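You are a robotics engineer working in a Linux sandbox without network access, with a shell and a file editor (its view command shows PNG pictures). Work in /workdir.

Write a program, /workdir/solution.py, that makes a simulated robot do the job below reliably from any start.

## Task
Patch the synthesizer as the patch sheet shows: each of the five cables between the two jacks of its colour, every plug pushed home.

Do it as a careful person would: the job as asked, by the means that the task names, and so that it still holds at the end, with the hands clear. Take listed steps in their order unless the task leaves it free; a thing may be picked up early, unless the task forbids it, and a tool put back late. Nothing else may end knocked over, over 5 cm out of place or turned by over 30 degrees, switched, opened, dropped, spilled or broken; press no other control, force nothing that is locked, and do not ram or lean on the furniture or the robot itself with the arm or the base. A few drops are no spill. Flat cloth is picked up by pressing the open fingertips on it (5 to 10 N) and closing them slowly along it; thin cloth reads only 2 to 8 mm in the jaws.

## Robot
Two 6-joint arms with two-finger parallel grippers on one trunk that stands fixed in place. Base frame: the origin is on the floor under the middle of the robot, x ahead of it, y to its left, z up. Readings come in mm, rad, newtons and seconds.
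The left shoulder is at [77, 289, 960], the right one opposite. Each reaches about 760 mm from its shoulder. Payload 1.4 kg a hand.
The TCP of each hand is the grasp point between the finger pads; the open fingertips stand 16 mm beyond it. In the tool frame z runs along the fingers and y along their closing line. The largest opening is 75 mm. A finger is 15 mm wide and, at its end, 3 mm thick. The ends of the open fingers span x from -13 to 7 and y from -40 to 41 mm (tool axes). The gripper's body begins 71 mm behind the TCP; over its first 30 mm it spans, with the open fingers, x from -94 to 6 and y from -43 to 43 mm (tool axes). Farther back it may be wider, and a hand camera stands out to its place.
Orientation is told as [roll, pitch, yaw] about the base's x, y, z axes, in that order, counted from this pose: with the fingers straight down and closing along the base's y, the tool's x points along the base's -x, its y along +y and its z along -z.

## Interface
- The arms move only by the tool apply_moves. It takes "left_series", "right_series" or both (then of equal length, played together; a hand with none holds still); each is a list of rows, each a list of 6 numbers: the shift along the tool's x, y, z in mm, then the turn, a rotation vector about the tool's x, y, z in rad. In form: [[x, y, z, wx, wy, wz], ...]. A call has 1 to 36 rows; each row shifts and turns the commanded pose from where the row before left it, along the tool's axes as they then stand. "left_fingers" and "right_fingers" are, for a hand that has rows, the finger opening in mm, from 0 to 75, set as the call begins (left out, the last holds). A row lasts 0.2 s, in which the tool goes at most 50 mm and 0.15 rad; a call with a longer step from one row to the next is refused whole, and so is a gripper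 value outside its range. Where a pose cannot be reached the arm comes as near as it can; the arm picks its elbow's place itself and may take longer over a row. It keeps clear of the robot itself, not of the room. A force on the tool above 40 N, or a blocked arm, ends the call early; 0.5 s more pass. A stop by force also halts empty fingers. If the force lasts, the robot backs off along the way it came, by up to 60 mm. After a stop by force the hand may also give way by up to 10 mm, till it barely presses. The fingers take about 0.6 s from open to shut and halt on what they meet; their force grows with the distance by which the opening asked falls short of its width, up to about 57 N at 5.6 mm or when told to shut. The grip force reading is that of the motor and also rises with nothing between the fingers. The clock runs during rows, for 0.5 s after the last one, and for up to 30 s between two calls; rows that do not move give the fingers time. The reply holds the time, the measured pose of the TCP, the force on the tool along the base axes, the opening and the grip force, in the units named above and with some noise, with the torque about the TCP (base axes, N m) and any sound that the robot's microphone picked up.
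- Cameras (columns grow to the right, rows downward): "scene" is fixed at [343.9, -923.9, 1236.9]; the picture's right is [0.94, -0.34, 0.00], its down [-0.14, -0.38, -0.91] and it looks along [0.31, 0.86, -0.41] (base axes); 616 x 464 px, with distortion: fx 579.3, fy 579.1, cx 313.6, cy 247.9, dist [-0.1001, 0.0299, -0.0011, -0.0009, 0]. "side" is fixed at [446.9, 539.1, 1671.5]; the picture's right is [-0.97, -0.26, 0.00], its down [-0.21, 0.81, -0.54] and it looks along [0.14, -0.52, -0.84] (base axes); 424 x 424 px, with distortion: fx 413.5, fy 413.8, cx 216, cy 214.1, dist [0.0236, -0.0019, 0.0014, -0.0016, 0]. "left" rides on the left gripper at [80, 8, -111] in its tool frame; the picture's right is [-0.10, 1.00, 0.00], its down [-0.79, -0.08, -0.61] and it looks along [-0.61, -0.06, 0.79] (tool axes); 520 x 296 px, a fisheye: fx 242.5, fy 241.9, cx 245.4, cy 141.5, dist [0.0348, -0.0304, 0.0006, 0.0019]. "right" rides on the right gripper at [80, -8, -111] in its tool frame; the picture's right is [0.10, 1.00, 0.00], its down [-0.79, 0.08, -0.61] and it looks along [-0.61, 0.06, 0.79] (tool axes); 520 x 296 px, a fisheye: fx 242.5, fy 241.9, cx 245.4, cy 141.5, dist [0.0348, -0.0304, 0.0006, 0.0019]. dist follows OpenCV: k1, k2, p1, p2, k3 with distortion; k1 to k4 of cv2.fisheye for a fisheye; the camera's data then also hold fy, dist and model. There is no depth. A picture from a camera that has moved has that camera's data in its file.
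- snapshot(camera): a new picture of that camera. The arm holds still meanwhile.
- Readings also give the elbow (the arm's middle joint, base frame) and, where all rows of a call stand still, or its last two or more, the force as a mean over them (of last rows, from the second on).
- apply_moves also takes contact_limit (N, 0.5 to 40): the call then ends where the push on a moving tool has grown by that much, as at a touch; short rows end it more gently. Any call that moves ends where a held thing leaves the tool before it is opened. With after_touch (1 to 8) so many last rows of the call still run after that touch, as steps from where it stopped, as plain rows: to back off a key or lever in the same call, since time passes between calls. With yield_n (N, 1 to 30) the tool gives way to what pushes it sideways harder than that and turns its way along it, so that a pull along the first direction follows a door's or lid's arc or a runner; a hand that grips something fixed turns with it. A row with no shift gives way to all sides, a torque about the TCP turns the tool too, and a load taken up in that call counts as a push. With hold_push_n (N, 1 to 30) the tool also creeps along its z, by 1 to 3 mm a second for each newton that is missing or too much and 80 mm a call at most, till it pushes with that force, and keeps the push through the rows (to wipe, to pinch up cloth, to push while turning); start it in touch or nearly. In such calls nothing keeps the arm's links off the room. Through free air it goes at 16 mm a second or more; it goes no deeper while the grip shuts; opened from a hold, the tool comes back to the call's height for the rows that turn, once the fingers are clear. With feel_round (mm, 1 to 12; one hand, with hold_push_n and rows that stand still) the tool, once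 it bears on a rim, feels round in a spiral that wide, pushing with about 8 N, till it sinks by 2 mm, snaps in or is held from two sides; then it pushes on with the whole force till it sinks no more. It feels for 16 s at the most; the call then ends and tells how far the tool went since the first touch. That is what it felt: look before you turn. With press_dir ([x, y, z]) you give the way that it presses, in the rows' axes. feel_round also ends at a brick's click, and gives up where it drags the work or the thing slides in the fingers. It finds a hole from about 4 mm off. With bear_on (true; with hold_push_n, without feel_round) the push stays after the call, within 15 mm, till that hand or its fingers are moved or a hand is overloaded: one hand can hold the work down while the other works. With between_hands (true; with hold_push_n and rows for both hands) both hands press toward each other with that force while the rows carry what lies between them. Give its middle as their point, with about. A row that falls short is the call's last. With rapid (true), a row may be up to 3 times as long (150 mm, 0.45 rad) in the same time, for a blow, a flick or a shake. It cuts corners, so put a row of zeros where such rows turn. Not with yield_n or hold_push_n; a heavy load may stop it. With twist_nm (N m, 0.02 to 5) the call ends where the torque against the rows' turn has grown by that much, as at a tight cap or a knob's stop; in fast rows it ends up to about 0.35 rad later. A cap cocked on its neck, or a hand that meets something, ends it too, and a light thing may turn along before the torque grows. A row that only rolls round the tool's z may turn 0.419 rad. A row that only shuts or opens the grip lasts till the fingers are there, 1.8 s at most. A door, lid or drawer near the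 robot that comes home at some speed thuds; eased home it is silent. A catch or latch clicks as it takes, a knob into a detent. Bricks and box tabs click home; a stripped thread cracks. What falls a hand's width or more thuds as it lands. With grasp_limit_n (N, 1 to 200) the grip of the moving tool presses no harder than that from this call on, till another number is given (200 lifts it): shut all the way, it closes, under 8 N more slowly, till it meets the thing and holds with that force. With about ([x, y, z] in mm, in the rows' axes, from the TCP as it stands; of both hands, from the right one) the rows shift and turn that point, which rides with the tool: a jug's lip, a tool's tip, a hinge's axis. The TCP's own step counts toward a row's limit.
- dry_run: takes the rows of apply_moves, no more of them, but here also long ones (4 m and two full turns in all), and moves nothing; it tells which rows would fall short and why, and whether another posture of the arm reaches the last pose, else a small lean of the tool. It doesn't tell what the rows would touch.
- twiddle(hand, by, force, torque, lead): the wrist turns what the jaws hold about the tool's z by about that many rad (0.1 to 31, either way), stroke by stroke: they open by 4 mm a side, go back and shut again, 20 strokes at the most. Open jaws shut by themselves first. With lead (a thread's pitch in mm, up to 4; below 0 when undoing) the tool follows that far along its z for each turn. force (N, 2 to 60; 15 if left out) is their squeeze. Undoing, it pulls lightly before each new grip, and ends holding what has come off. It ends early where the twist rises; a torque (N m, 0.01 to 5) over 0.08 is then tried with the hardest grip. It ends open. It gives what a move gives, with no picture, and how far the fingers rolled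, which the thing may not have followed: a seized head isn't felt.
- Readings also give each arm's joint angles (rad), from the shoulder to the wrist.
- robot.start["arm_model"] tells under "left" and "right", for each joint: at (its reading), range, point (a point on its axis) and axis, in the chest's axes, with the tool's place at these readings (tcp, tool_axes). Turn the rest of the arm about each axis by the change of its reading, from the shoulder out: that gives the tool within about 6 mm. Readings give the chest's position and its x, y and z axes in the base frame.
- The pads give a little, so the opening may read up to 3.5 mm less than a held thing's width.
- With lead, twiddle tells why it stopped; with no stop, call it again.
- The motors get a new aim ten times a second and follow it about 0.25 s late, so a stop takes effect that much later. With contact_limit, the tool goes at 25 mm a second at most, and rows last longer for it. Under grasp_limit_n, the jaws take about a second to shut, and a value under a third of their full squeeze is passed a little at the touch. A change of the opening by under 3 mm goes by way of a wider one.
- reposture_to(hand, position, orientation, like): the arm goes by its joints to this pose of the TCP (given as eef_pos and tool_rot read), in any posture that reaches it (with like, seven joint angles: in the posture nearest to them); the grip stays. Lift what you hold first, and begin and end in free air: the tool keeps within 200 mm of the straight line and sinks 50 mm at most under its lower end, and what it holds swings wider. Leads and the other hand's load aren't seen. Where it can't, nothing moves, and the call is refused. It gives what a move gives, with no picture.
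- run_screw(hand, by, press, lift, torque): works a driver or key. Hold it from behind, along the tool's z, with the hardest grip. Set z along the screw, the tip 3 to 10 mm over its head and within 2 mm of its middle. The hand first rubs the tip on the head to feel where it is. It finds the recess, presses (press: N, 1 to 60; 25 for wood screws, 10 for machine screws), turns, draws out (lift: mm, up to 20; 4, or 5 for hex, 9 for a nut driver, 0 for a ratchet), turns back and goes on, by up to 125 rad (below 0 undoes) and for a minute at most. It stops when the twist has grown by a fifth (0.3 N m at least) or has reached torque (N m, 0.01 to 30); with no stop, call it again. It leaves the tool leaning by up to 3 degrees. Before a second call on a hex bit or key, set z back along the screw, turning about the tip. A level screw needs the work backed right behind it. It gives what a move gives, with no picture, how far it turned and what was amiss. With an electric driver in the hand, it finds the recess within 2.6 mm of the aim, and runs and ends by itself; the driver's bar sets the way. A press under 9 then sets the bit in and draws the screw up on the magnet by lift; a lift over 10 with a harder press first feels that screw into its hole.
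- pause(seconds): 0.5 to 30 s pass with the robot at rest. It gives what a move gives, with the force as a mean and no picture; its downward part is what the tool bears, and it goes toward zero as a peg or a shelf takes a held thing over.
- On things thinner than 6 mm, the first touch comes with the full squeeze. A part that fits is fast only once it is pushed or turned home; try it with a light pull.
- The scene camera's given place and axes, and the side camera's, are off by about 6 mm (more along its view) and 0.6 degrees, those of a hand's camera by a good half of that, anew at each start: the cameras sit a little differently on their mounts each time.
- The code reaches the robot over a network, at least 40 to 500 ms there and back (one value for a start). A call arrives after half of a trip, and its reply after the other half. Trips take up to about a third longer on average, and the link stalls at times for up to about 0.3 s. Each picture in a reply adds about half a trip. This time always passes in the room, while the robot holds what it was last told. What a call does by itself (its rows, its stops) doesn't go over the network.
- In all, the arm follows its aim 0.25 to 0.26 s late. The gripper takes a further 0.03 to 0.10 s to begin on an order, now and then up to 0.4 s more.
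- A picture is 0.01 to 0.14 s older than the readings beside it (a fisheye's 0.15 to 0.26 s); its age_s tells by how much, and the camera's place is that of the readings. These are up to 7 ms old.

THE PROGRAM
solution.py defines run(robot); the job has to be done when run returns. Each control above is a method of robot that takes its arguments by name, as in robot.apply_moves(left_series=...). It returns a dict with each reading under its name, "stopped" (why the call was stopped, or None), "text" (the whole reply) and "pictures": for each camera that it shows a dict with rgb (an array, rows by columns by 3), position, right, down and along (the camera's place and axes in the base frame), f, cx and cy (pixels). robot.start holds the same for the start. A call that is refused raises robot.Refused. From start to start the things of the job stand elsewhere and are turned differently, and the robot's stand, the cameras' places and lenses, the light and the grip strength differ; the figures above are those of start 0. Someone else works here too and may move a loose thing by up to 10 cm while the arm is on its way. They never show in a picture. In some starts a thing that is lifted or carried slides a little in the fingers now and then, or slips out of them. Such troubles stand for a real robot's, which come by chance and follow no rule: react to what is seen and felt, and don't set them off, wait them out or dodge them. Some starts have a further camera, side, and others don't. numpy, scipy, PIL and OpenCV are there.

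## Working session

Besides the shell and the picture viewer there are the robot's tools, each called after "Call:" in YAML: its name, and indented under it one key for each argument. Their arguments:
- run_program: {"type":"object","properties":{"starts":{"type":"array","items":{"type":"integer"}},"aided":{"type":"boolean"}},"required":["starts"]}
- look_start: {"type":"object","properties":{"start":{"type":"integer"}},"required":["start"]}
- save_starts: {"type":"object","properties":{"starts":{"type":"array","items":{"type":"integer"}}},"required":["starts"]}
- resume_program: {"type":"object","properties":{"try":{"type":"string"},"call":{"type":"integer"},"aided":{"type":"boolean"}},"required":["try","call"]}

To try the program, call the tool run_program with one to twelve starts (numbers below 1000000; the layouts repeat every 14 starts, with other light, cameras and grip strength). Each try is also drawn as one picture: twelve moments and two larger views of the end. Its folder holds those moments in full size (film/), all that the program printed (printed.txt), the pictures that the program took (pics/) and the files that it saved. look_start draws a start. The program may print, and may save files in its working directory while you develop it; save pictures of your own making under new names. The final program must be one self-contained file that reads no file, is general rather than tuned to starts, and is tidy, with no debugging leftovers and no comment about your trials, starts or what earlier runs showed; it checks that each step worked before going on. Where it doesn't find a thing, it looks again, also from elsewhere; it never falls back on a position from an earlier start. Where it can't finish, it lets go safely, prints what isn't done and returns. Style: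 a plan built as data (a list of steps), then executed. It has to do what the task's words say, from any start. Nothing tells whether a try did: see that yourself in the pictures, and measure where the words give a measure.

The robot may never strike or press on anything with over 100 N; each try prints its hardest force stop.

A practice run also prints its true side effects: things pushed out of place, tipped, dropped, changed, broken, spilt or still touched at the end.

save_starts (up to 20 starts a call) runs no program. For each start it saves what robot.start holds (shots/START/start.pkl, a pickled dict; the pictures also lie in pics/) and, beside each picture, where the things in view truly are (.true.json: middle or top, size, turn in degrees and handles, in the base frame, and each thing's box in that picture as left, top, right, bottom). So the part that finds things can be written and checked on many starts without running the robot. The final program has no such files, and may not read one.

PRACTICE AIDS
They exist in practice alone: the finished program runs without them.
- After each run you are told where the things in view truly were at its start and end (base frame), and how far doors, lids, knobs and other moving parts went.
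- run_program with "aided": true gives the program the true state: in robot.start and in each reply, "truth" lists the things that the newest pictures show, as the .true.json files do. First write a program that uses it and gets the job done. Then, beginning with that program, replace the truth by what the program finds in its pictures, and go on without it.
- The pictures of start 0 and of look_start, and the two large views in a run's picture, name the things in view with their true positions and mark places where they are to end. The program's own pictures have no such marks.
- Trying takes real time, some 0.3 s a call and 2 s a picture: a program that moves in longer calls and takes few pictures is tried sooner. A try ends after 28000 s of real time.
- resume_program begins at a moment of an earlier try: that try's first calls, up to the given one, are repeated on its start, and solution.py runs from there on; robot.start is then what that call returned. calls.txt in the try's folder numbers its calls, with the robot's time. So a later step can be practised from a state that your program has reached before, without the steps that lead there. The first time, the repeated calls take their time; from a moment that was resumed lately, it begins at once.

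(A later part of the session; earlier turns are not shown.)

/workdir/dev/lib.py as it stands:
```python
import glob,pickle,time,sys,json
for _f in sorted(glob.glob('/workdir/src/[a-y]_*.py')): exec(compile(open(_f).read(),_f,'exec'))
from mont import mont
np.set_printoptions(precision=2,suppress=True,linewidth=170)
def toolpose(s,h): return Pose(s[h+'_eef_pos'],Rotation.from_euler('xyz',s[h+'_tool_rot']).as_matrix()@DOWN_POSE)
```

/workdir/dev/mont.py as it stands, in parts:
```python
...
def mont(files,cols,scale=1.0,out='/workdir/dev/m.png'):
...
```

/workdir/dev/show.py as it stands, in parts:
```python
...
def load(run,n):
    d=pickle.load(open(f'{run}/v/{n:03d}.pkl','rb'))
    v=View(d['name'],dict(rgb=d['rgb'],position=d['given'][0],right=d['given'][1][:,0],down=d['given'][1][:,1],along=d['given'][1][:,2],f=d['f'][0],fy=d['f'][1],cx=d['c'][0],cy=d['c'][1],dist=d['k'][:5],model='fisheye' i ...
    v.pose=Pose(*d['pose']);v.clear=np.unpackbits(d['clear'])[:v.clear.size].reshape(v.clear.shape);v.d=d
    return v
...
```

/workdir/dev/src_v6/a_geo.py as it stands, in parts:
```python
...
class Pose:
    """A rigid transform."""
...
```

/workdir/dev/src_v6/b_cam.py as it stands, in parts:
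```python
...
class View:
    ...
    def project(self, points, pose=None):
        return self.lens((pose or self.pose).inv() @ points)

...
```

```bash
cd /workdir && grep -n -E "=====|TROUBLE|heard|gap|REVIEW|POPPED|push " runs/022_start43/log.txt | tail -75 | cut -c1-170
```

```text
753:   TRUE gap 4.0 tilt 1
760:push 5 tip [ -0.8   0.7 -12.4] [-1.1  0.5  7.8] 0
762:push 8 tip [ -0.8   0.7 -15. ] [-3.4 -0.5 12.2] 0
764:push 11 tip [ -1.5   0.3 -16.9] [-10.   -1.8  19.3] 0
773:push 5 tip [  2.6   0.9 -11.7] [-1.1 -1.7  6.2] 0
775:push 8 tip [  2.1   0.6 -13.7] [-2.8 -1.4 11. ] 0
777:push 11 tip [  1.2  -0.2 -15.6] [-5.9  0.2 15.1] 0
779:push 14 tip [  0.8  -0.3 -17.4] [-6.7  0.1 19.2] 0
780:   TEXT ['heard: snap']
782:push 17 tip [  1.1  -0.4 -18.5] [-7.6 -0.2 23.3] 1
788:========= a purple plug into IN jack 6
851:push 5 tip [  0.6  -1.5 -11.4] [-5.5  0.2  9. ] 0
859:   TEXT ['heard: snap']
861:push 5 tip [  3.   -0.  -15.2] [-3.6 -1.5  6.2] 1
867:========= a purple plug into OUT jack 3
964:push 5 tip [ -0.6  -0.4 -12. ] [-0.3  0.5  5.9] 0
966:push 8 tip [ -0.8  -0.9 -14.7] [-1.7  0.   9.4] 0
967:   TEXT ['heard: snap']
969:push 11 tip [ -2.5  -0.7 -19.4] [ 0.2 -0.5 10.1] 1
975:========= a yellow plug into OUT jack 1
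1026:push 5 tip [-0.4 -0.8 -9.7] [ 1.3 -0.2  3. ] 0
1035:push 5 tip [ 0.2  2.1 -9.9] [ 2.1 -1.   4.8] 0
1037:push 8 tip [ -0.6   2.  -12.3] [ 0.6 -0.9  5.3] 0
1039:push 11 tip [ -2.1   2.4 -16.5] [ 0.7 -1.7  8.4] 0
1040:   TEXT ['heard: snap']
1042:push 14 tip [ -2.8   2.4 -20.8] [-3.4  0.  13.3] 1
1048:========= a yellow plug into IN jack 1
1111:push 5 tip [-0.1  0.  -9.8] [ 1.5 -1.3  4.8] 0
1120:push 5 tip [ 0.6  1.4 -8.3] [1.2 0.1 3.6] 0
1122:push 8 tip [ -0.9   0.3 -10.8] [0.9 0.9 7.2] 0
1124:push 11 tip [ -1.9   0.7 -13.9] [-0.6  0.2 10.7] 0
1125:   TEXT ['heard: snap']
1127:push 14 tip [ -2.9   0.5 -18.6] [ 0.6 -0.5 12. ] 1
1133:========= a red plug into OUT jack 2
1316:push 5 tip [-0.4  3.2 -5.7] [ 3.6 -1.1  2.6] 0
1325:push 5 tip [-0.8  3.2 -5.6] [ 1.9 -0.9  3.1] 0
1327:push 8 tip [-1.9  2.1 -9.2] [ 2.5 -1.4  5.2] 0
1329:push 11 tip [ -2.5   3.4 -12.8] [ 0.3 -0.7 10.1] 0
1331:push 14 tip [ -3.    4.1 -17.4] [-0.2 -1.  12.8] 0
1332:   TEXT ['heard: snap']
1334:push 17 tip [ -3.6   4.4 -20.1] [-0.1 -1.4 14.7] 1
1340:========= a red plug into IN jack 3
1401:push 5 tip [ -0.7   0.6 -10. ] [ 2.6 -1.1  3.4] 0
1403:push 8 tip [ -1.3   0.9 -12.6] [ 1.3 -1.1  7.5] 0
1405:push 11 tip [ -1.6   1.3 -15.3] [ 0.5  0.2 11.8] 0
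1406:   TEXT ['heard: snap']
1408:push 14 tip [ -2.7   1.4 -20.9] [ 2.4 -1.7 12.6] 1
1414:========= a look at all plugs
1421:gap ('IN', 0) -0.6 evidence 1.14 of 2
1422:   TRUE gap 0.0 tilt 1
1423:gap ('IN', 2) -1.0 evidence 1.70 of 2
1424:   TRUE gap 0.0 tilt 1
1425:gap ('IN', 3) 1.3 evidence 1.23 of 2
1426:   TRUE gap 4.0 tilt 1
1427:gap ('IN', 4) -4.7 evidence 0.76 of 2
1428:   TRUE gap 0.0 tilt 0
1429:gap ('IN', 5) 0.2 evidence 0.39 of 2
1430:   TRUE gap 1.0 tilt 0
1435:gap ('IN', 5) 0.6 evidence 1.22 of 3
1436:   TRUE gap 1.0 tilt 0
1437:gap ('OUT', 0) -0.3 evidence 0.10 of 3
1438:   TRUE gap 0.0 tilt 0
1443:gap ('OUT', 0) 0.5 evidence 0.76 of 4
1444:   TRUE gap 0.0 tilt 0
1445:gap ('OUT', 1) 1.2 evidence 1.36 of 4
1446:   TRUE gap 0.0 tilt 0
1447:gap ('OUT', 2) 1.4 evidence 1.39 of 4
1448:   TRUE gap 0.0 tilt 1
1449:gap ('OUT', 3) 2.0 evidence 1.72 of 4
1450:   TRUE gap 1.0 tilt 0
1451:gap ('OUT', 4) -0.8 evidence 0.35 of 4
1452:   TRUE gap 0.0 tilt 1
1457:gap ('OUT', 4) 0.2 evidence 0.98 of 5
1458:   TRUE gap 0.0 tilt 1
1459:REVIEWED [] {('IN', 0): np.float64(-0.6018899824481423), ('IN', 2): np.float64(-0.9820721036699069), ('IN', 3): np.float64(1.2802645341412244), ('IN', 4): np.float64
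```

```bash
cd /workdir && sed -n 690,790p runs/022_start43/log.txt | grep -v "terms\|^\[pic\|^look" | sed 's/np.float64//g; s/  */ /g' | cut -c1-165; grep -n "heard" runs/022_start43/log.txt | cut -c1-80; sed -n '/^def finger_corners/,/^class /p' src/*.py | head -60
```

```text
push 5 tip [ 2.7 0.6 -13.1] [-2.7 -0.5 7.9] 0
 right t=740.2 rows=4 at=[466.8 -75.2 818.1] err=[14.8 8.6 22.4] F=[-2. -1.5 10.2] w=10.6 {} g=57.3 
push 8 tip [ 2.2 0.8 -15.5] [-2. -1.5 10.2] 0
 right t=741.6 rows=4 at=[466.4 -75.8 816.5] err=[21. 12.1 30.9] F=[-6. -2.6 14.8] w=10.6 {} g=56.6 
push 11 tip [ 1.6 0.1 -17.1] [-6. -2.6 14.8] 0
 right t=743.1 rows=4 at=[465.8 -75.9 815.2] err=[27.1 16.2 37.6] F=[-5.7 -0.6 18. ] w=10.6 {} g=57.1 
push 14 tip [ 1. -0.1 -18.4] [-5.7 -0.6 18. ] 0
 right t=744.5 rows=4 at=[464.8 -75.8 814.1] err=[33.3 20.7 44.1] F=[-5. -1.5 20.7] w=10.6 {} g=57.0 
push 17 tip [ -0.1 0.1 -19.6] [-5. -1.5 20.7] 0
 right t=746.2 rows=5 at=[469.5 -75.8 821.9] err=[ 1.4 -1.5 1.8] F=[-9.3 -1. 5.3] w=10.6 {} g=57.4 
 right t=747.4 rows=3 at=[469.1 -76.2 821.9] err=[-0.4 -0.4 -0.1] F=[-3.5 -0.1 4.3] w=10.6 {} g=57.3 
 right t=749.2 rows=5 at=[470.2 -77.8 821.9] err=[ 0.7 -2. -0.1] F=[-0.8 -0.2 0.9] w=15.6 {'grasp_limit_n': 200, 'right_fingers': 16.0} g=0.1 
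 right t=750.5 rows=3 at=[471.1 -77.4 822.2] err=[ 0.8 -2.1 -1.5] F=[-0.2 0.3 -1.3] w=15.6 {} g=0.0 
 right t=751.7 rows=3 at=[471.2 -75.3 823.9] err=[ 1.8 -1.2 -0.7] F=[ 0.5 0.2 -2.2] w=15.6 {} g=0.1 
 right t=753.6 rows=5 at=[471.3 -74.9 823.7] err=[ 1.9 -0.8 -0.9] F=[0.8 0.7 0. ] w=10.6 {'grasp_limit_n': 200, 'right_fingers': 0.0} g=57.3 
regrip [1.4 1. 0.2]
 right t=755.0 rows=4 at=[471.2 -75.2 821.5] err=[ 9.5 4.9 14.1] F=[-2.7 -1.2 7.2] w=10.4 {} g=56.5 
push 5 tip [ 6.4 0.7 -12.1] [-2.7 -1.2 7.2] 0
 right t=756.7 rows=4 at=[470.9 -75.2 819.1] err=[15.4 8.7 22.6] F=[-6.6 -1.9 12.8] w=10.4 {} g=56.5 
push 8 tip [ 6.3 0.7 -14.4] [-6.6 -1.9 12.8] 0
 right t=758.1 rows=4 at=[470.4 -75.8 816.9] err=[21.4 12.1 31. ] F=[-8.1 -2.1 18. ] w=10.4 {} g=56.9 
push 11 tip [ 5.6 -0. -16.7] [-8.1 -2.1 18. ] 0
 right t=759.5 rows=4 at=[470.3 -76. 815.8] err=[28.2 16. 38.6] F=[-7.5 -1.3 20.6] w=10.4 {} g=57.1 
push 14 tip [ 5.7 -0.3 -17.7] [-7.5 -1.3 20.6] 0
 right t=761.0 rows=4 at=[469. -76.4 814.6] err=[34. 20. 45.] F=[-4. 0. 18.7] w=10.4 {} g=56.8 
push 17 tip [ 4.2 -0.6 -19. ] [-4. 0. 18.7] 0
 right t=762.4 rows=4 at=[467.8 -77.4 812. ] err=[40.2 23.7 49.8] F=[-6.8 -1.2 23.1] w=10.4 {} g=57.2 
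push 20 tip [ 2.6 -1.8 -21.7] [-6.8 -1.2 23.1] 0
 right t=764.1 rows=5 at=[472.9 -75.7 823. ] err=[ 1.2 -1.3 2.9] F=[-1.1 -0.1 2.7] w=10.4 {} g=57.1 
 right t=766.0 rows=5 at=[472.7 -74.8 822.9] err=[ 1. -0.4 2.8] F=[-0.1 0.1 0.1] w=20.4 {'grasp_limit_n': 200, 'right_fingers': 20.0} g=0.0 
 right t=767.4 rows=4 at=[453. -76.6 835.7] err=[ 0.1 -1.1 -2.3] F=[ 2. 1.3 -1.4] w=20.4 {} g=0.2 
 right t=769.0 rows=5 at=[439. -77.9 896.9] err=[-0.3 -1.4 0.1] F=[ 0.5 0.8 -0.6] w=20.4 {} g=0.0 
 right t=773.0 rows=15 at=[387.8 -46.7 858. ] err=[ 1.6 -0.6 0.8] F=[-1. -1.1 0.4] w=0.0 {'right_fingers': 0.0} g=38.9 
 right t=779.8 rows=24 at=[ 385.3 -138.5 856.5] err=[-0.8 -2.5 -0.9] F=[-1. -1.1 -0.3] w=0.0 {} g=38.1 
gap ('IN', 3) 3.4 evidence 1.68 of 2
 TRUE gap 4.0 tilt 1
 right t=784.6 rows=14 at=[ 320.2 -462. 983.4] err=[ 0.1 -2. -4.1] F=[-1.6 -0.1 -0.5] w=0.0 {} g=37.9 
 left t=790.1 rows=23 at=[386.2 -44.3 859.9] err=[0.1 1.9 2.6] F=[-1.7 1. 0.1] w=0.0 {} g=41.5 
gap ('IN', 3) 3.0 evidence 2.34 of 3
 TRUE gap 4.0 tilt 1
TROUBLE the plug does not snap in 
 left t=797.0 rows=23 at=[320.7 459.9 988. ] err=[ 0.8 -0.1 0.7] F=[-1.3 -1. -1.2] w=0.0 {} g=40.8 
CHECKPOINT 492 7
========= a green plug into IN jack 4
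 right t=802.3 rows=21 at=[386.3 -48.2 856.4] err=[ 0.1 -2.1 -0.9] F=[-1.8 -0.1 0.9] w=0.0 {} g=37.7 
 right t=809.3 rows=24 at=[ 385.6 -138.3 855.1] err=[-0.6 -2.3 -2.3] F=[-1.2 -2. 0.4] w=0.0 {} g=38.1 
gap ('IN', 3) 3.3 evidence 1.60 of 2
 TRUE gap 4.0 tilt 1
 right t=814.3 rows=14 at=[ 319.3 -460.9 982.1] err=[-0.8 -0.9 -5.4] F=[-1.6 0.8 -2.1] w=0.0 {} g=38.6 
 left t=819.9 rows=23 at=[387.4 -44.8 859.2] err=[1.3 1.5 1.8] F=[-1.9 0.9 0.8] w=0.0 {} g=41.2 
gap ('IN', 3) 2.8 evidence 2.38 of 3
 TRUE gap 4.0 tilt 1
 left t=827.3 rows=23 at=[321. 461.2 988. ] err=[1.1 1.3 0.7] F=[-1.8 -1.4 -1.2] w=0.0 {} g=41.0 
 right t=831.4 rows=16 at=[438.8 -79.3 877.4] err=[-1. -3.3 -1.5] F=[-0.3 0. -1. ] w=22.0 {'right_fingers': 22.0} g=0.1 
 right t=834.0 rows=10 at=[465.5 -78.9 824. ] err=[-0.3 -2.8 0.1] F=[-0.8 0.3 0.9] w=22.0 {} g=0.1 
 right t=836.1 rows=7 at=[465.9 -76. 823.6] err=[-0.1 -2.1 -0.2] F=[-1.5 -0.8 1. ] w=22.0 {} g=0.1 
 right t=837.9 rows=5 at=[465.9 -75.5 824. ] err=[-0.2 -1.6 0.2] F=[-1.6 -1.3 0.9] w=10.4 {'grasp_limit_n': 200, 'right_fingers': 0.0} g=56.9 
 right t=839.4 rows=4 at=[464.9 -75.7 822.2] err=[ 9.2 5.4 13.5] F=[-1.1 0.5 7.8] w=10.4 {} g=56.9 
push 5 tip [ -0.8 0.7 -12.4] [-1.1 0.5 7.8] 0
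 right t=840.8 rows=4 at=[464.9 -75.8 819.5] err=[15.7 9.1 20.5] F=[-3.4 -0.5 12.2] w=10.4 {} g=56.9 
push 8 tip [ -0.8 0.7 -15. ] [-3.4 -0.5 12.2] 0
 right t=842.2 rows=4 at=[464.4 -76.1 817.7] err=[22.1 12.7 29. ] F=[-10. -1.8 19.3] w=10.4 {} g=57.0 
push 11 tip [ -1.5 0.3 -16.9] [-10. -1.8 19.3] 0
 right t=843.6 rows=4 at=[467. -76.4 822.7] err=[ 0.8 -1.1 1.6] F=[-7.8 -0.2 6.9] w=10.4 {} g=56.3 
 right t=844.9 rows=3 at=[467.2 -76.8 823.8] err=[ 0.2 -0.4 1.1] F=[-7.7 0.2 6.4] w=10.4 {} g=56.9 
 right t=846.6 rows=5 at=[468. -78.1 823.3] err=[ 1. -1.7 0.6] F=[-0.4 -1. 0.5] w=15.6 {'grasp_limit_n': 200, 'right_fingers': 16.0} g=0.0 
 right t=847.8 rows=3 at=[467.5 -76. 823.7] err=[0.4 0.1 0. ] F=[0.3 0.2 1. ] w=15.6 {} g=0.1 
 right t=849.0 rows=3 at=[467.5 -76. 823.6] err=[0.7 0.6 0.1] F=[0. 0.7 1.4] w=15.6 {} g=0.0 
 right t=850.9 rows=5 at=[468.2 -75.8 824. ] err=[1.4 0.8 0.5] F=[-1.1 -1.3 -0.5] w=10.4 {'grasp_limit_n': 200, 'right_fingers': 0.0} g=56.9 
regrip [1.4 1.1 0.5]
 right t=852.3 rows=4 at=[468. -75.7 821.9] err=[ 9.2 5. 14.1] F=[-1.1 -1.7 6.2] w=10.4 {} g=57.0 
push 5 tip [ 2.6 0.9 -11.7] [-1.1 -1.7 6.2] 0
 right t=853.7 rows=4 at=[467.6 -76. 819.9] err=[15.1 8.5 22.8] F=[-2.8 -1.4 11. ] w=10.4 {} g=57.0 
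push 8 tip [ 2.1 0.6 -13.7] [-2.8 -1.4 11. ] 0
 right t=855.3 rows=4 at=[466.5 -76.5 817.9] err=[20.4 11.9 31.1] F=[-5.9 0.2 15.1] w=10.4 {} g=56.6 
push 11 tip [ 1.2 -0.2 -15.6] [-5.9 0.2 15.1] 0
 right t=856.7 rows=4 at=[466.3 -76.6 816.2] err=[27. 16. 38.7] F=[-6.7 0.1 19.2] w=10.4 {} g=56.9 
push 14 tip [ 0.8 -0.3 -17.4] [-6.7 0.1 19.2] 0
 TEXT ['heard: snap']
 right t=858.1 rows=4 at=[466.5 -76.8 815.1] err=[34.2 20.2 45.2] F=[-7.6 -0.2 23.3] w=10.4 {} g=57.3 
push 17 tip [ 1.1 -0.4 -18.5] [-7.6 -0.2 23.3] 1
 right t=859.8 rows=5 at=[470. -76.2 823.4] err=[ 1.3 -1.2 3.4] F=[-8.5 -1.5 5.3] w=10.4 {} g=56.9 
 right t=862.7 rows=5 at=[469.5 -75.8 823.6] err=[ 0.8 -0.8 3.6] F=[0.5 0.3 0.2] w=20.4 {'grasp_limit_n': 200, 'right_fingers': 20.0} g=0.0 
 right t=864.1 rows=4 at=[451.6 -75.9 837.2] err=[ 1.6 0.1 -1.2] F=[ 1.4 0.2 -1.4] w=20.4 {} g=0.1 
 right t=865.7 rows=5 at=[439.4 -77.2 896.7] err=[ 1.7 -1.3 -1.6] F=[ 0.3 0.6 -1.9] w=20.4 {} g=0.1 
CHECKPOINT 528 8
========= a purple plug into IN jack 6
 right t=872.0 rows=19 at=[ 509. -526.3 854.5] err=[ 2.6 -1.5 -3. ] F=[-2.1 1.4 -0.6] w=0.0 {'right_fingers': 0.0} g=43.8 
218:   TEXT ['heard: snap']
301:   TEXT ['heard: snap']
596:   TEXT ['heard: snap']
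780:   TEXT ['heard: snap']
859:   TEXT ['heard: snap']
967:   TEXT ['heard: snap']
1040:   TEXT ['heard: snap']
1125:   TEXT ['heard: snap']
1332:   TEXT ['heard: snap']
1406:   TEXT ['heard: snap']
def finger_corners(side, opening):
    return np.array([[[x, side * (opening / 2 + y), z] for x in (x0, x1) for y in (0, thick)]
                     for z, x0, x1, thick in FINGER], float)


def inside_hand(points, opening, margin):
    """Which points (tool frame) lie in the fingers or the gripper's body."""
    x, y, z = np.moveaxis(points, -1, 0)
    levels, backs, fronts, thick = np.array(FINGER[::-1], float).T
    inner = np.where(z > levels[0], opening / 2 - margin, -1)
    return ((z < levels[-1] + margin) & (z > -200) & (x < np.interp(z, levels, fronts) + margin)
            & (x > np.interp(z, levels, backs) - 1.4 * margin)
            & (abs(y) > inner) & (abs(y) < opening / 2 + np.interp(z, levels, thick) + margin))

# ---------------------------------------------------------------- cameras

# Hue and its tolerance (degrees), and the least saturation, of each cable.
COLOURS = {"red": (1, 9, .42), "yellow": (46, 9, .5), "green": (133, 22, .27),
           "blue": (221, 16, .33), "purple": (277, 24, .25)}


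class View:
```

```bash
cd /workdir && sed -n '640,756p' runs/022_start43/log.txt | grep -n "^\[pic" | tail -8; sed -n '1414,1430p' runs/022_start43/log.txt | grep "^\[pic"; cat dev/show.py; grep -n "^FINGER" -A3 src/*.py
```

```text
9:[pic 85 left]
16:[pic 86 left]
84:[pic 87 right]
87:[pic 88 right]
93:[pic 89 left]
102:[pic 90 right]
105:[pic 91 right]
111:[pic 92 left]
[pic 166 left]
[pic 167 left]
from lib import *
import os
def lastrun(st=None):
    return sorted(glob.glob('/workdir/runs/*'+(f'_start{st}' if st is not None else '')),key=os.path.getmtime)[-1]
def load(run,n):
    d=pickle.load(open(f'{run}/v/{n:03d}.pkl','rb'))
    v=View(d['name'],dict(rgb=d['rgb'],position=d['given'][0],right=d['given'][1][:,0],down=d['given'][1][:,1],along=d['given'][1][:,2],f=d['f'][0],fy=d['f'][1],cx=d['c'][0],cy=d['c'][1],dist=d['k'][:5],model='fisheye' if d['fisheye'] else 'radial'))
    v.pose=Pose(*d['pose']);v.clear=np.unpackbits(d['clear'])[:v.clear.size].reshape(v.clear.shape);v.d=d
    return v
def pic(v,n=''):
    im=v.rgb[...,::-1].copy()
    if v.fisheye: im=im[::-1,::-1].copy()
    cv2.putText(im,f'{n} {v.name}',(3,14),0,.5,(0,255,255));return im
if __name__=='__main__':
    run=sys.argv[1] if sys.argv[1].startswith('/') else (lastrun() if sys.argv[1]=='-' else sorted(glob.glob('/workdir/runs/'+sys.argv[1]+'*'))[-1])
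    mont([pic(load(run,int(n)),n) for n in sys.argv[4:]],int(sys.argv[2]),float(sys.argv[3]))
src/a_geo.py:143:FINGER = ((16, -5, 6, 3), (-25, -43, 7, 14), (-52, -72, 7, 26), (-54, -94, 7, 28), (-70, -94, 7, 28))
src/a_geo.py-144-
src/a_geo.py-145-
src/a_geo.py-146-def finger_corners(side, opening):
--
src/f_plan.py:7:FINGERS_FROM = 24.  # from the pin's tip to where the fingers begin
src/f_plan.py-8-STEEP = rad(60)
src/f_plan.py-9-SEATING_LEANS = range(45, 81, 5)
src/f_plan.py-10-NARROW, WIDE = 20., 28.
```

```bash
cd /workdir/dev && cat > crop.py <<'EOF'
from show import *
# crop.py RUN x y z half n...
run=sorted(glob.glob('/workdir/runs/'+sys.argv[1]+'*'))[-1];P=np.array(list(map(float,sys.argv[2:5])));half=int(sys.argv[5]);ims=[]
for n in sys.argv[6:]:
    v=load(run,int(n));u=v.project(Pose(*v.d['panel'])@P).astype(int)
    im=cv2.copyMakeBorder(v.rgb[...,::-1].copy(),200,200,200,200,0)[u[1]+200-half:u[1]+200+half,u[0]+200-half:u[0]+200+half]
    if v.fisheye: im=im[::-1,::-1].copy()
    im=cv2.resize(im,(400,400),interpolation=cv2.INTER_CUBIC);cv2.putText(im,f'{n} {v.name}',(3,14),0,.5,(0,255,255));ims.append(im)
mont(ims,3,1.)
EOF
python crop.py 022_start43 -46 -24 10 60 85 87 88 89 166 167
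```

```text
(no output)
```

View /workdir/dev/m.png

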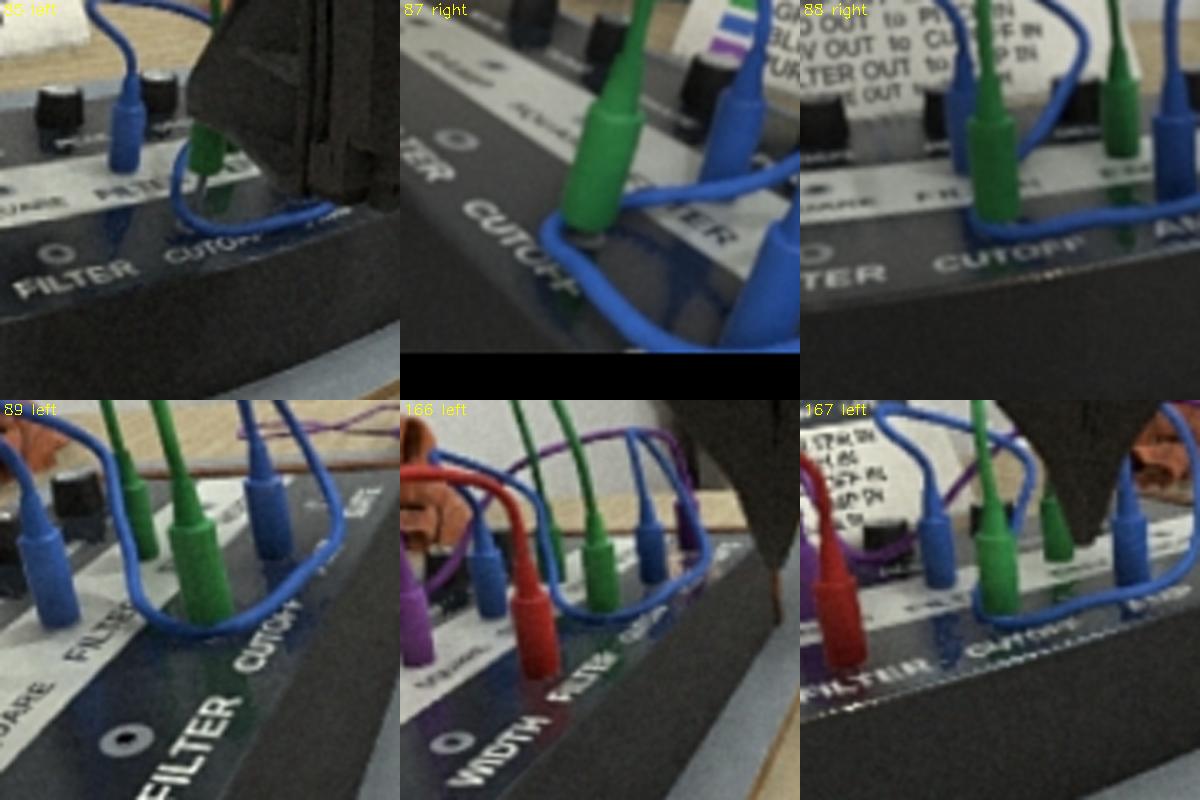

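```bash
cd /workdir/dev && sed -n '590,660p' ../runs/022_start43/log.txt | grep "^\[pic\|=====" | tr '\n' ' '; python crop.py 022_start43 -46 -24 40 110 76 77 78 79 80 81 82 83 84
```

```text
========= a green plug into IN jack 4 [pic 79 right] [pic 80 right] [pic 81 right] [pic 82 right] [pic 83 left] [pic 84 left] [pic 85 left] [pic 86 left] 
```

View /workdir/dev/m.png

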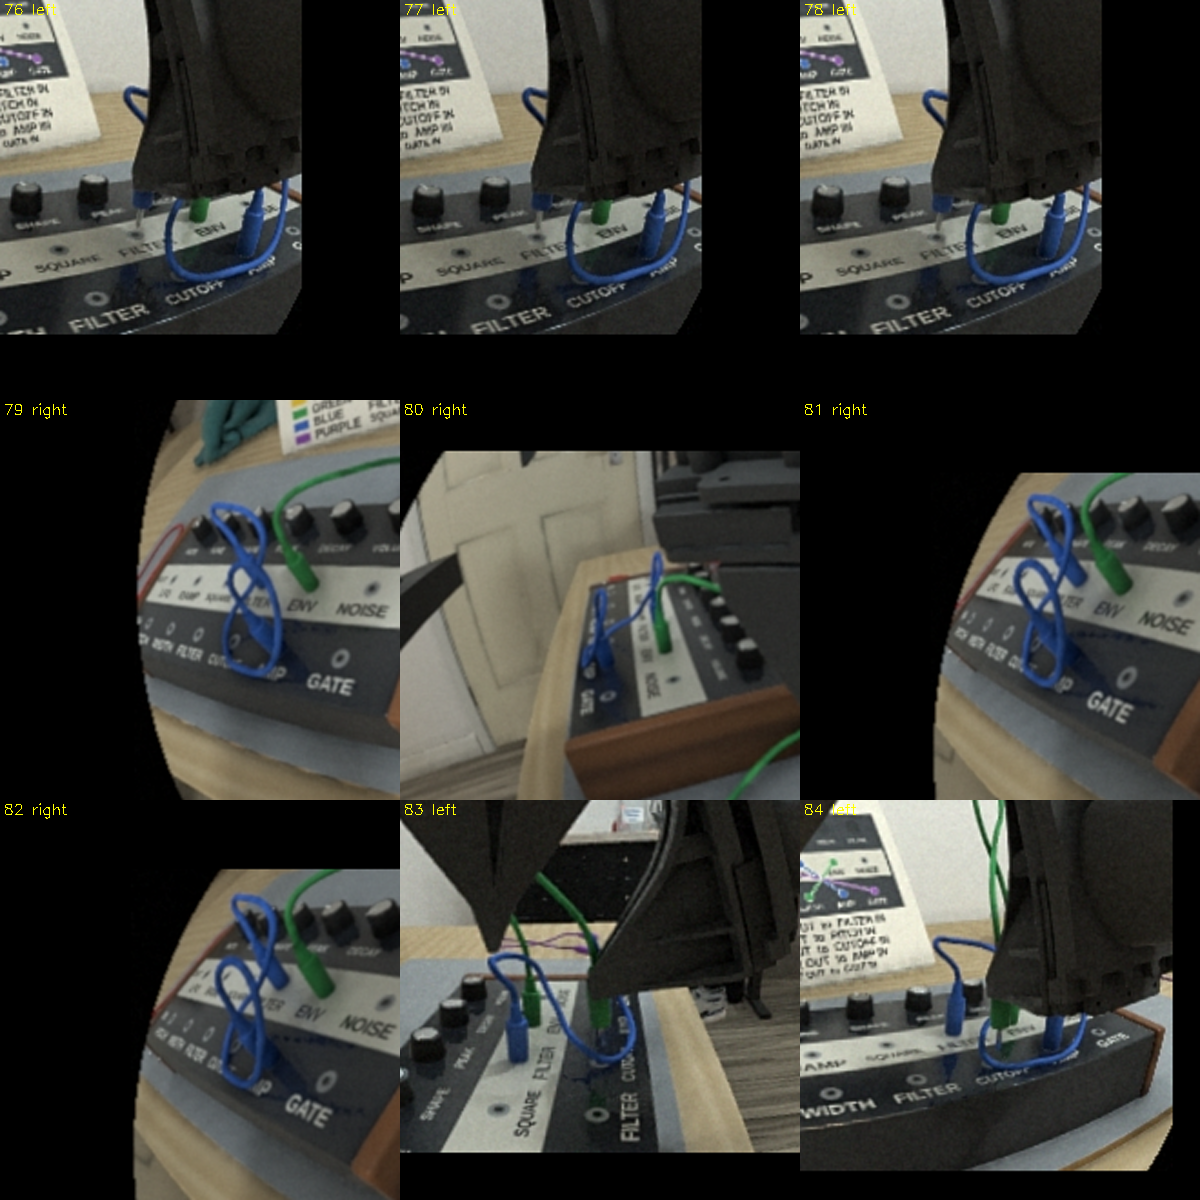

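```bash
cd /workdir && sed -n 1,142p src/a_geo.py; cat dev/exp8.py; cat dev/t44.py | head -30
```

```text
"""Patch the synthesizer as its patch sheet shows.

Lengths are mm and angles rad, unless a name or comment says degrees. The panel frame has its origin on the
panel in the middle of the OUT row; x points to the knobs, y to the left, z up.
"""
import contextlib
import functools
import heapq
import itertools
from collections import Counter, namedtuple

import cv2
import numpy as np
from scipy import ndimage
from scipy.optimize import least_squares
from scipy.spatial import KDTree
from scipy.spatial.distance import cdist
from scipy.spatial.transform import Rotation

HANDS = ("left", "right")
UP = np.array([0., 0., 1.])
DOWN_POSE = np.diag([-1., 1., -1.])
rad = np.radians


class Trouble(Exception):
    """A step did not work."""


class Blocked(Trouble):
    """A step cannot be done as things lie now."""


# ---------------------------------------------------------------- geometry

def unit(v):
    v = np.asarray(v, float)
    return v / np.maximum(np.linalg.norm(v, axis=-1, keepdims=True), 1e-12)


def norm(v):
    return np.linalg.norm(v, axis=-1)


def rot(v):
    angle = np.sqrt(v[0] ** 2 + v[1] ** 2 + v[2] ** 2)
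    if angle < 1e-12:
        return np.eye(3)
    k = np.array([[0, -v[2], v[1]], [v[2], 0, -v[0]], [-v[1], v[0], 0]]) / angle
    return np.eye(3) + np.sin(angle) * k + (1 - np.cos(angle)) * k @ k


def rotvec(R):
    return Rotation.from_matrix(R).as_rotvec()


def wrap(angle):
    return (angle + np.pi) % (2 * np.pi) - np.pi


def heading(angle):
    return np.array([np.cos(angle), np.sin(angle), 0.])


def azimuth(v):
    return np.arctan2(v[1], v[0])


class Pose:
    """A rigid transform."""

    def __init__(self, p=(0, 0, 0), R=None):
        self.p = np.array(p, float)
        self.R = np.eye(3) if R is None else R

    def __matmul__(self, other):
        if isinstance(other, Pose):
            return Pose(self.p + self.R @ other.p, self.R @ other.R)
        return np.asarray(other, float) @ self.R.T + self.p

    def inv(self):
        return Pose(-self.p @ self.R, self.R.T)

    def shifted(self, by):
        return Pose(self.p + by, self.R)

    def nudged(self, d):
        """Shifted by d[:3] and turned about its own origin by d[3:], both in the parent's axes."""
        return Pose(self.p + d[:3], rot(d[3:]) @ self.R)

    def minus(self, other):
        return np.r_[self.p - other.p, rotvec(self.R @ other.R.T)]


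def tool_axes(yaw, tilt):
    """Fingers closing level, turned to the heading yaw and tilted from straight down toward it."""
    return rot([0, 0, yaw]) @ rot([0, -tilt, 0]) @ DOWN_POSE


# ---------------------------------------------------------------- arm kinematics

SHOULDER = {"left": np.array([60., 300., 960.]), "right": np.array([60., -300., 960.])}
JOINT_RANGE = np.array([[-2.58, 2.58], [-1.535, 2.059], [0.035, 3.054],
                        [-1.535, 1.535], [-1.535, 1.535], [-2.059, 2.059]])
UPPER_ARM, FOREARM, WRIST_LINK, WRIST_TO_TCP = 264., np.array([-60., 0., 245.]), 74., np.array([44., 0., 166.3])


def forward(hand, q):
    """The tool's pose, and the places of shoulder, elbow, wrist pitch joint and wrist centre."""
    A = rot([0, 0, q[0]])
    points = [SHOULDER[hand] + A @ [20, 0, 0]]
    for angle, link in zip(q[1:4], ([0, 0, UPPER_ARM], FOREARM, [0, 0, WRIST_LINK])):
        A = A @ rot([0, angle, 0])
        points.append(points[-1] + A @ link)
    A = A @ rot([-q[4], 0, 0]) @ rot([0, 0, q[5]])
    return Pose(points[-1] + A @ WRIST_TO_TCP, A), np.array(points)


def inverse(hand, pose):
    """Joint angles for a pose (None if too far) and the reach that is left over."""
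    wrist = pose.p - pose.R @ WRIST_TO_TCP - SHOULDER[hand]
    swing = azimuth(wrist)
    out, side, z = heading(swing), heading(swing + np.pi / 2), pose.R[:, 2]
    link = unit(z - side * (z @ side))
    joint = wrist - WRIST_LINK * link
    r, h = joint @ out - 20, joint[2]
    span, a, b = np.hypot(r, h), UPPER_ARM, norm(FOREARM)
    if not 60 < span < a + b:
        return None, a + b - span
    lift = np.arctan2(r, h) - np.arccos((a * a + span * span - b * b) / (2 * a * span))
    elbow = np.pi - np.arccos((a * a + b * b - span * span) / (2 * a * b)) + np.arctan2(-FOREARM[0], FOREARM[2])
    x0 = np.cross(side, link)
    roll = np.arctan2(pose.R[:, 0] @ np.cross(z, x0), pose.R[:, 0] @ x0)
    pitch = wrap(np.arctan2(link @ out, link[2]) - lift - elbow)
    return np.array([swing, lift, elbow, pitch, np.arcsin(np.clip(z @ side, -1, 1)), roll]), a + b - span


def within_range(q, margin):
    return q is not None and bool(np.all((q > JOINT_RANGE[:, 0] + margin) & (q < JOINT_RANGE[:, 1] - margin)))


# Sections of a finger: z, x from, x to, thickness (tool axes).

def pivot(b,lay,take,colour,limit,press):
    arm=lay.arm
    b.travel(arm,lay.hover(),load=b.held.p)
    check_hand(b,arm,colour,b.held)
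    trim=b.set_down(lay,1)
    arm.play([],rest=4,grasp_limit_n=limit)
    leans=np.linspace(lay.lean+np.arcsin(lay.plug.back[2]),take.lean,8)
    tools=[arm.pressing(Grasp(b,arm,take.plug,lean).tool.shifted(trim-2*UP),[0,0,16],press) for lean in leans]
    arm.follow(tools[:1],4,rest=2)
    check_hand(b,arm,colour,in_hand(leans[0]))
    arm.follow(tools[1:],8,rest=2)
    check_hand(b,arm,colour,take.held)
    arm.play([],rest=4,grasp_limit_n=200)
    b.held=take.held;b.trail=[take.hover()]
    arm.line(take.hover(),step=15,rest=2)
    log('RESULT',limit,press,np.degrees(lay.lean),np.degrees(take.lean))
    check_hand(b,arm,colour,take.held)
def run(robot):
    b,order,tries=restore(robot,'/workdir/runs/020_start54/ck_60.pkl')
    for colour,jack,limit,press in (('green',('OUT',4),2,2),('blue',('IN',4),4,3),('green',('OUT',4),1,2),('blue',('IN',4),2,4),('green',('OUT',4),6,4),('blue',('IN',4),1,3)):
        log('=========',colour,limit,press)
        try:
            views,seating=b.locate(colour),b.seating_costs(jack)
            plug=max(b.lying[colour],key=lambda p:norm(p.middle-SHOULDER['right']))
            grasp=b.choose_grasp(plug,{},b.clutter(views,plug),['right'])
            cost,turn=b.choose_turn(grasp.arm,grasp.lean,seating,b.stages_for(colour,jack,plug,grasp.arm))
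            b.take(grasp,colour)
            pivot(b,*turn,colour,limit,press)
            arm=grasp.arm
            far=(Plug(b.panel@[x,y,-45.5],b.panel.R@heading(rad(h))) for x in (-50,-30) for y in (-300,-280,-330) for h in (0,-30,-60))
            lay=next(filter(None,(b.lay_as(arm,lean_of(b.held),p,LAY_POSTURES) for p in far)))[1]
            b.lay(lay,colour)
        except (Trouble,TypeError,AttributeError,StopIteration) as t:
            log('TROUBLE',repr(t));b.free_hands()
from ck import *
lib.log=lambda *a:None
import re
def first_ck(run):
    return min(int(p.split('_')[-1][:-4]) for p in glob.glob(f'/workdir/runs/{run}/ck_*.pkl'))
if __name__=='__main__':
  for run,side,jack in (('017_start22',1,('OUT',0)),('017_start26',-1,('OUT',4))):
    b,_=ck(run,first_ck(run));seating=b.seating_costs(jack);print(run,sorted(seating))
    arm=b.arms[HANDS[side<0]]
    for x in (-125,-110,-85,-70,-50,-20):
        row=[]
        for y in (100,140,180,200,220,240,260,280):
            p=b.panel@[x,side*y,0];p[2]=b.ground(p)+6;ok=[]
            for h in range(-180,180,15):
                plug=Plug(p,b.panel.R@heading(rad(h)))
                for lean,roll in itertools.product((80,75,70),(0,-10,10,-18,18)):
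                    g=Grasp(b,arm,plug,rad(lean),rad(roll))
                    if g.bite>3.5 and b.room_for(g)>=0: ok.append(h*side);break
            row.append(f'{y}:{min(ok)}..{max(ok)}({len(ok)})' if ok else f'{y}:-')
        print(x,' '.join(row))
```

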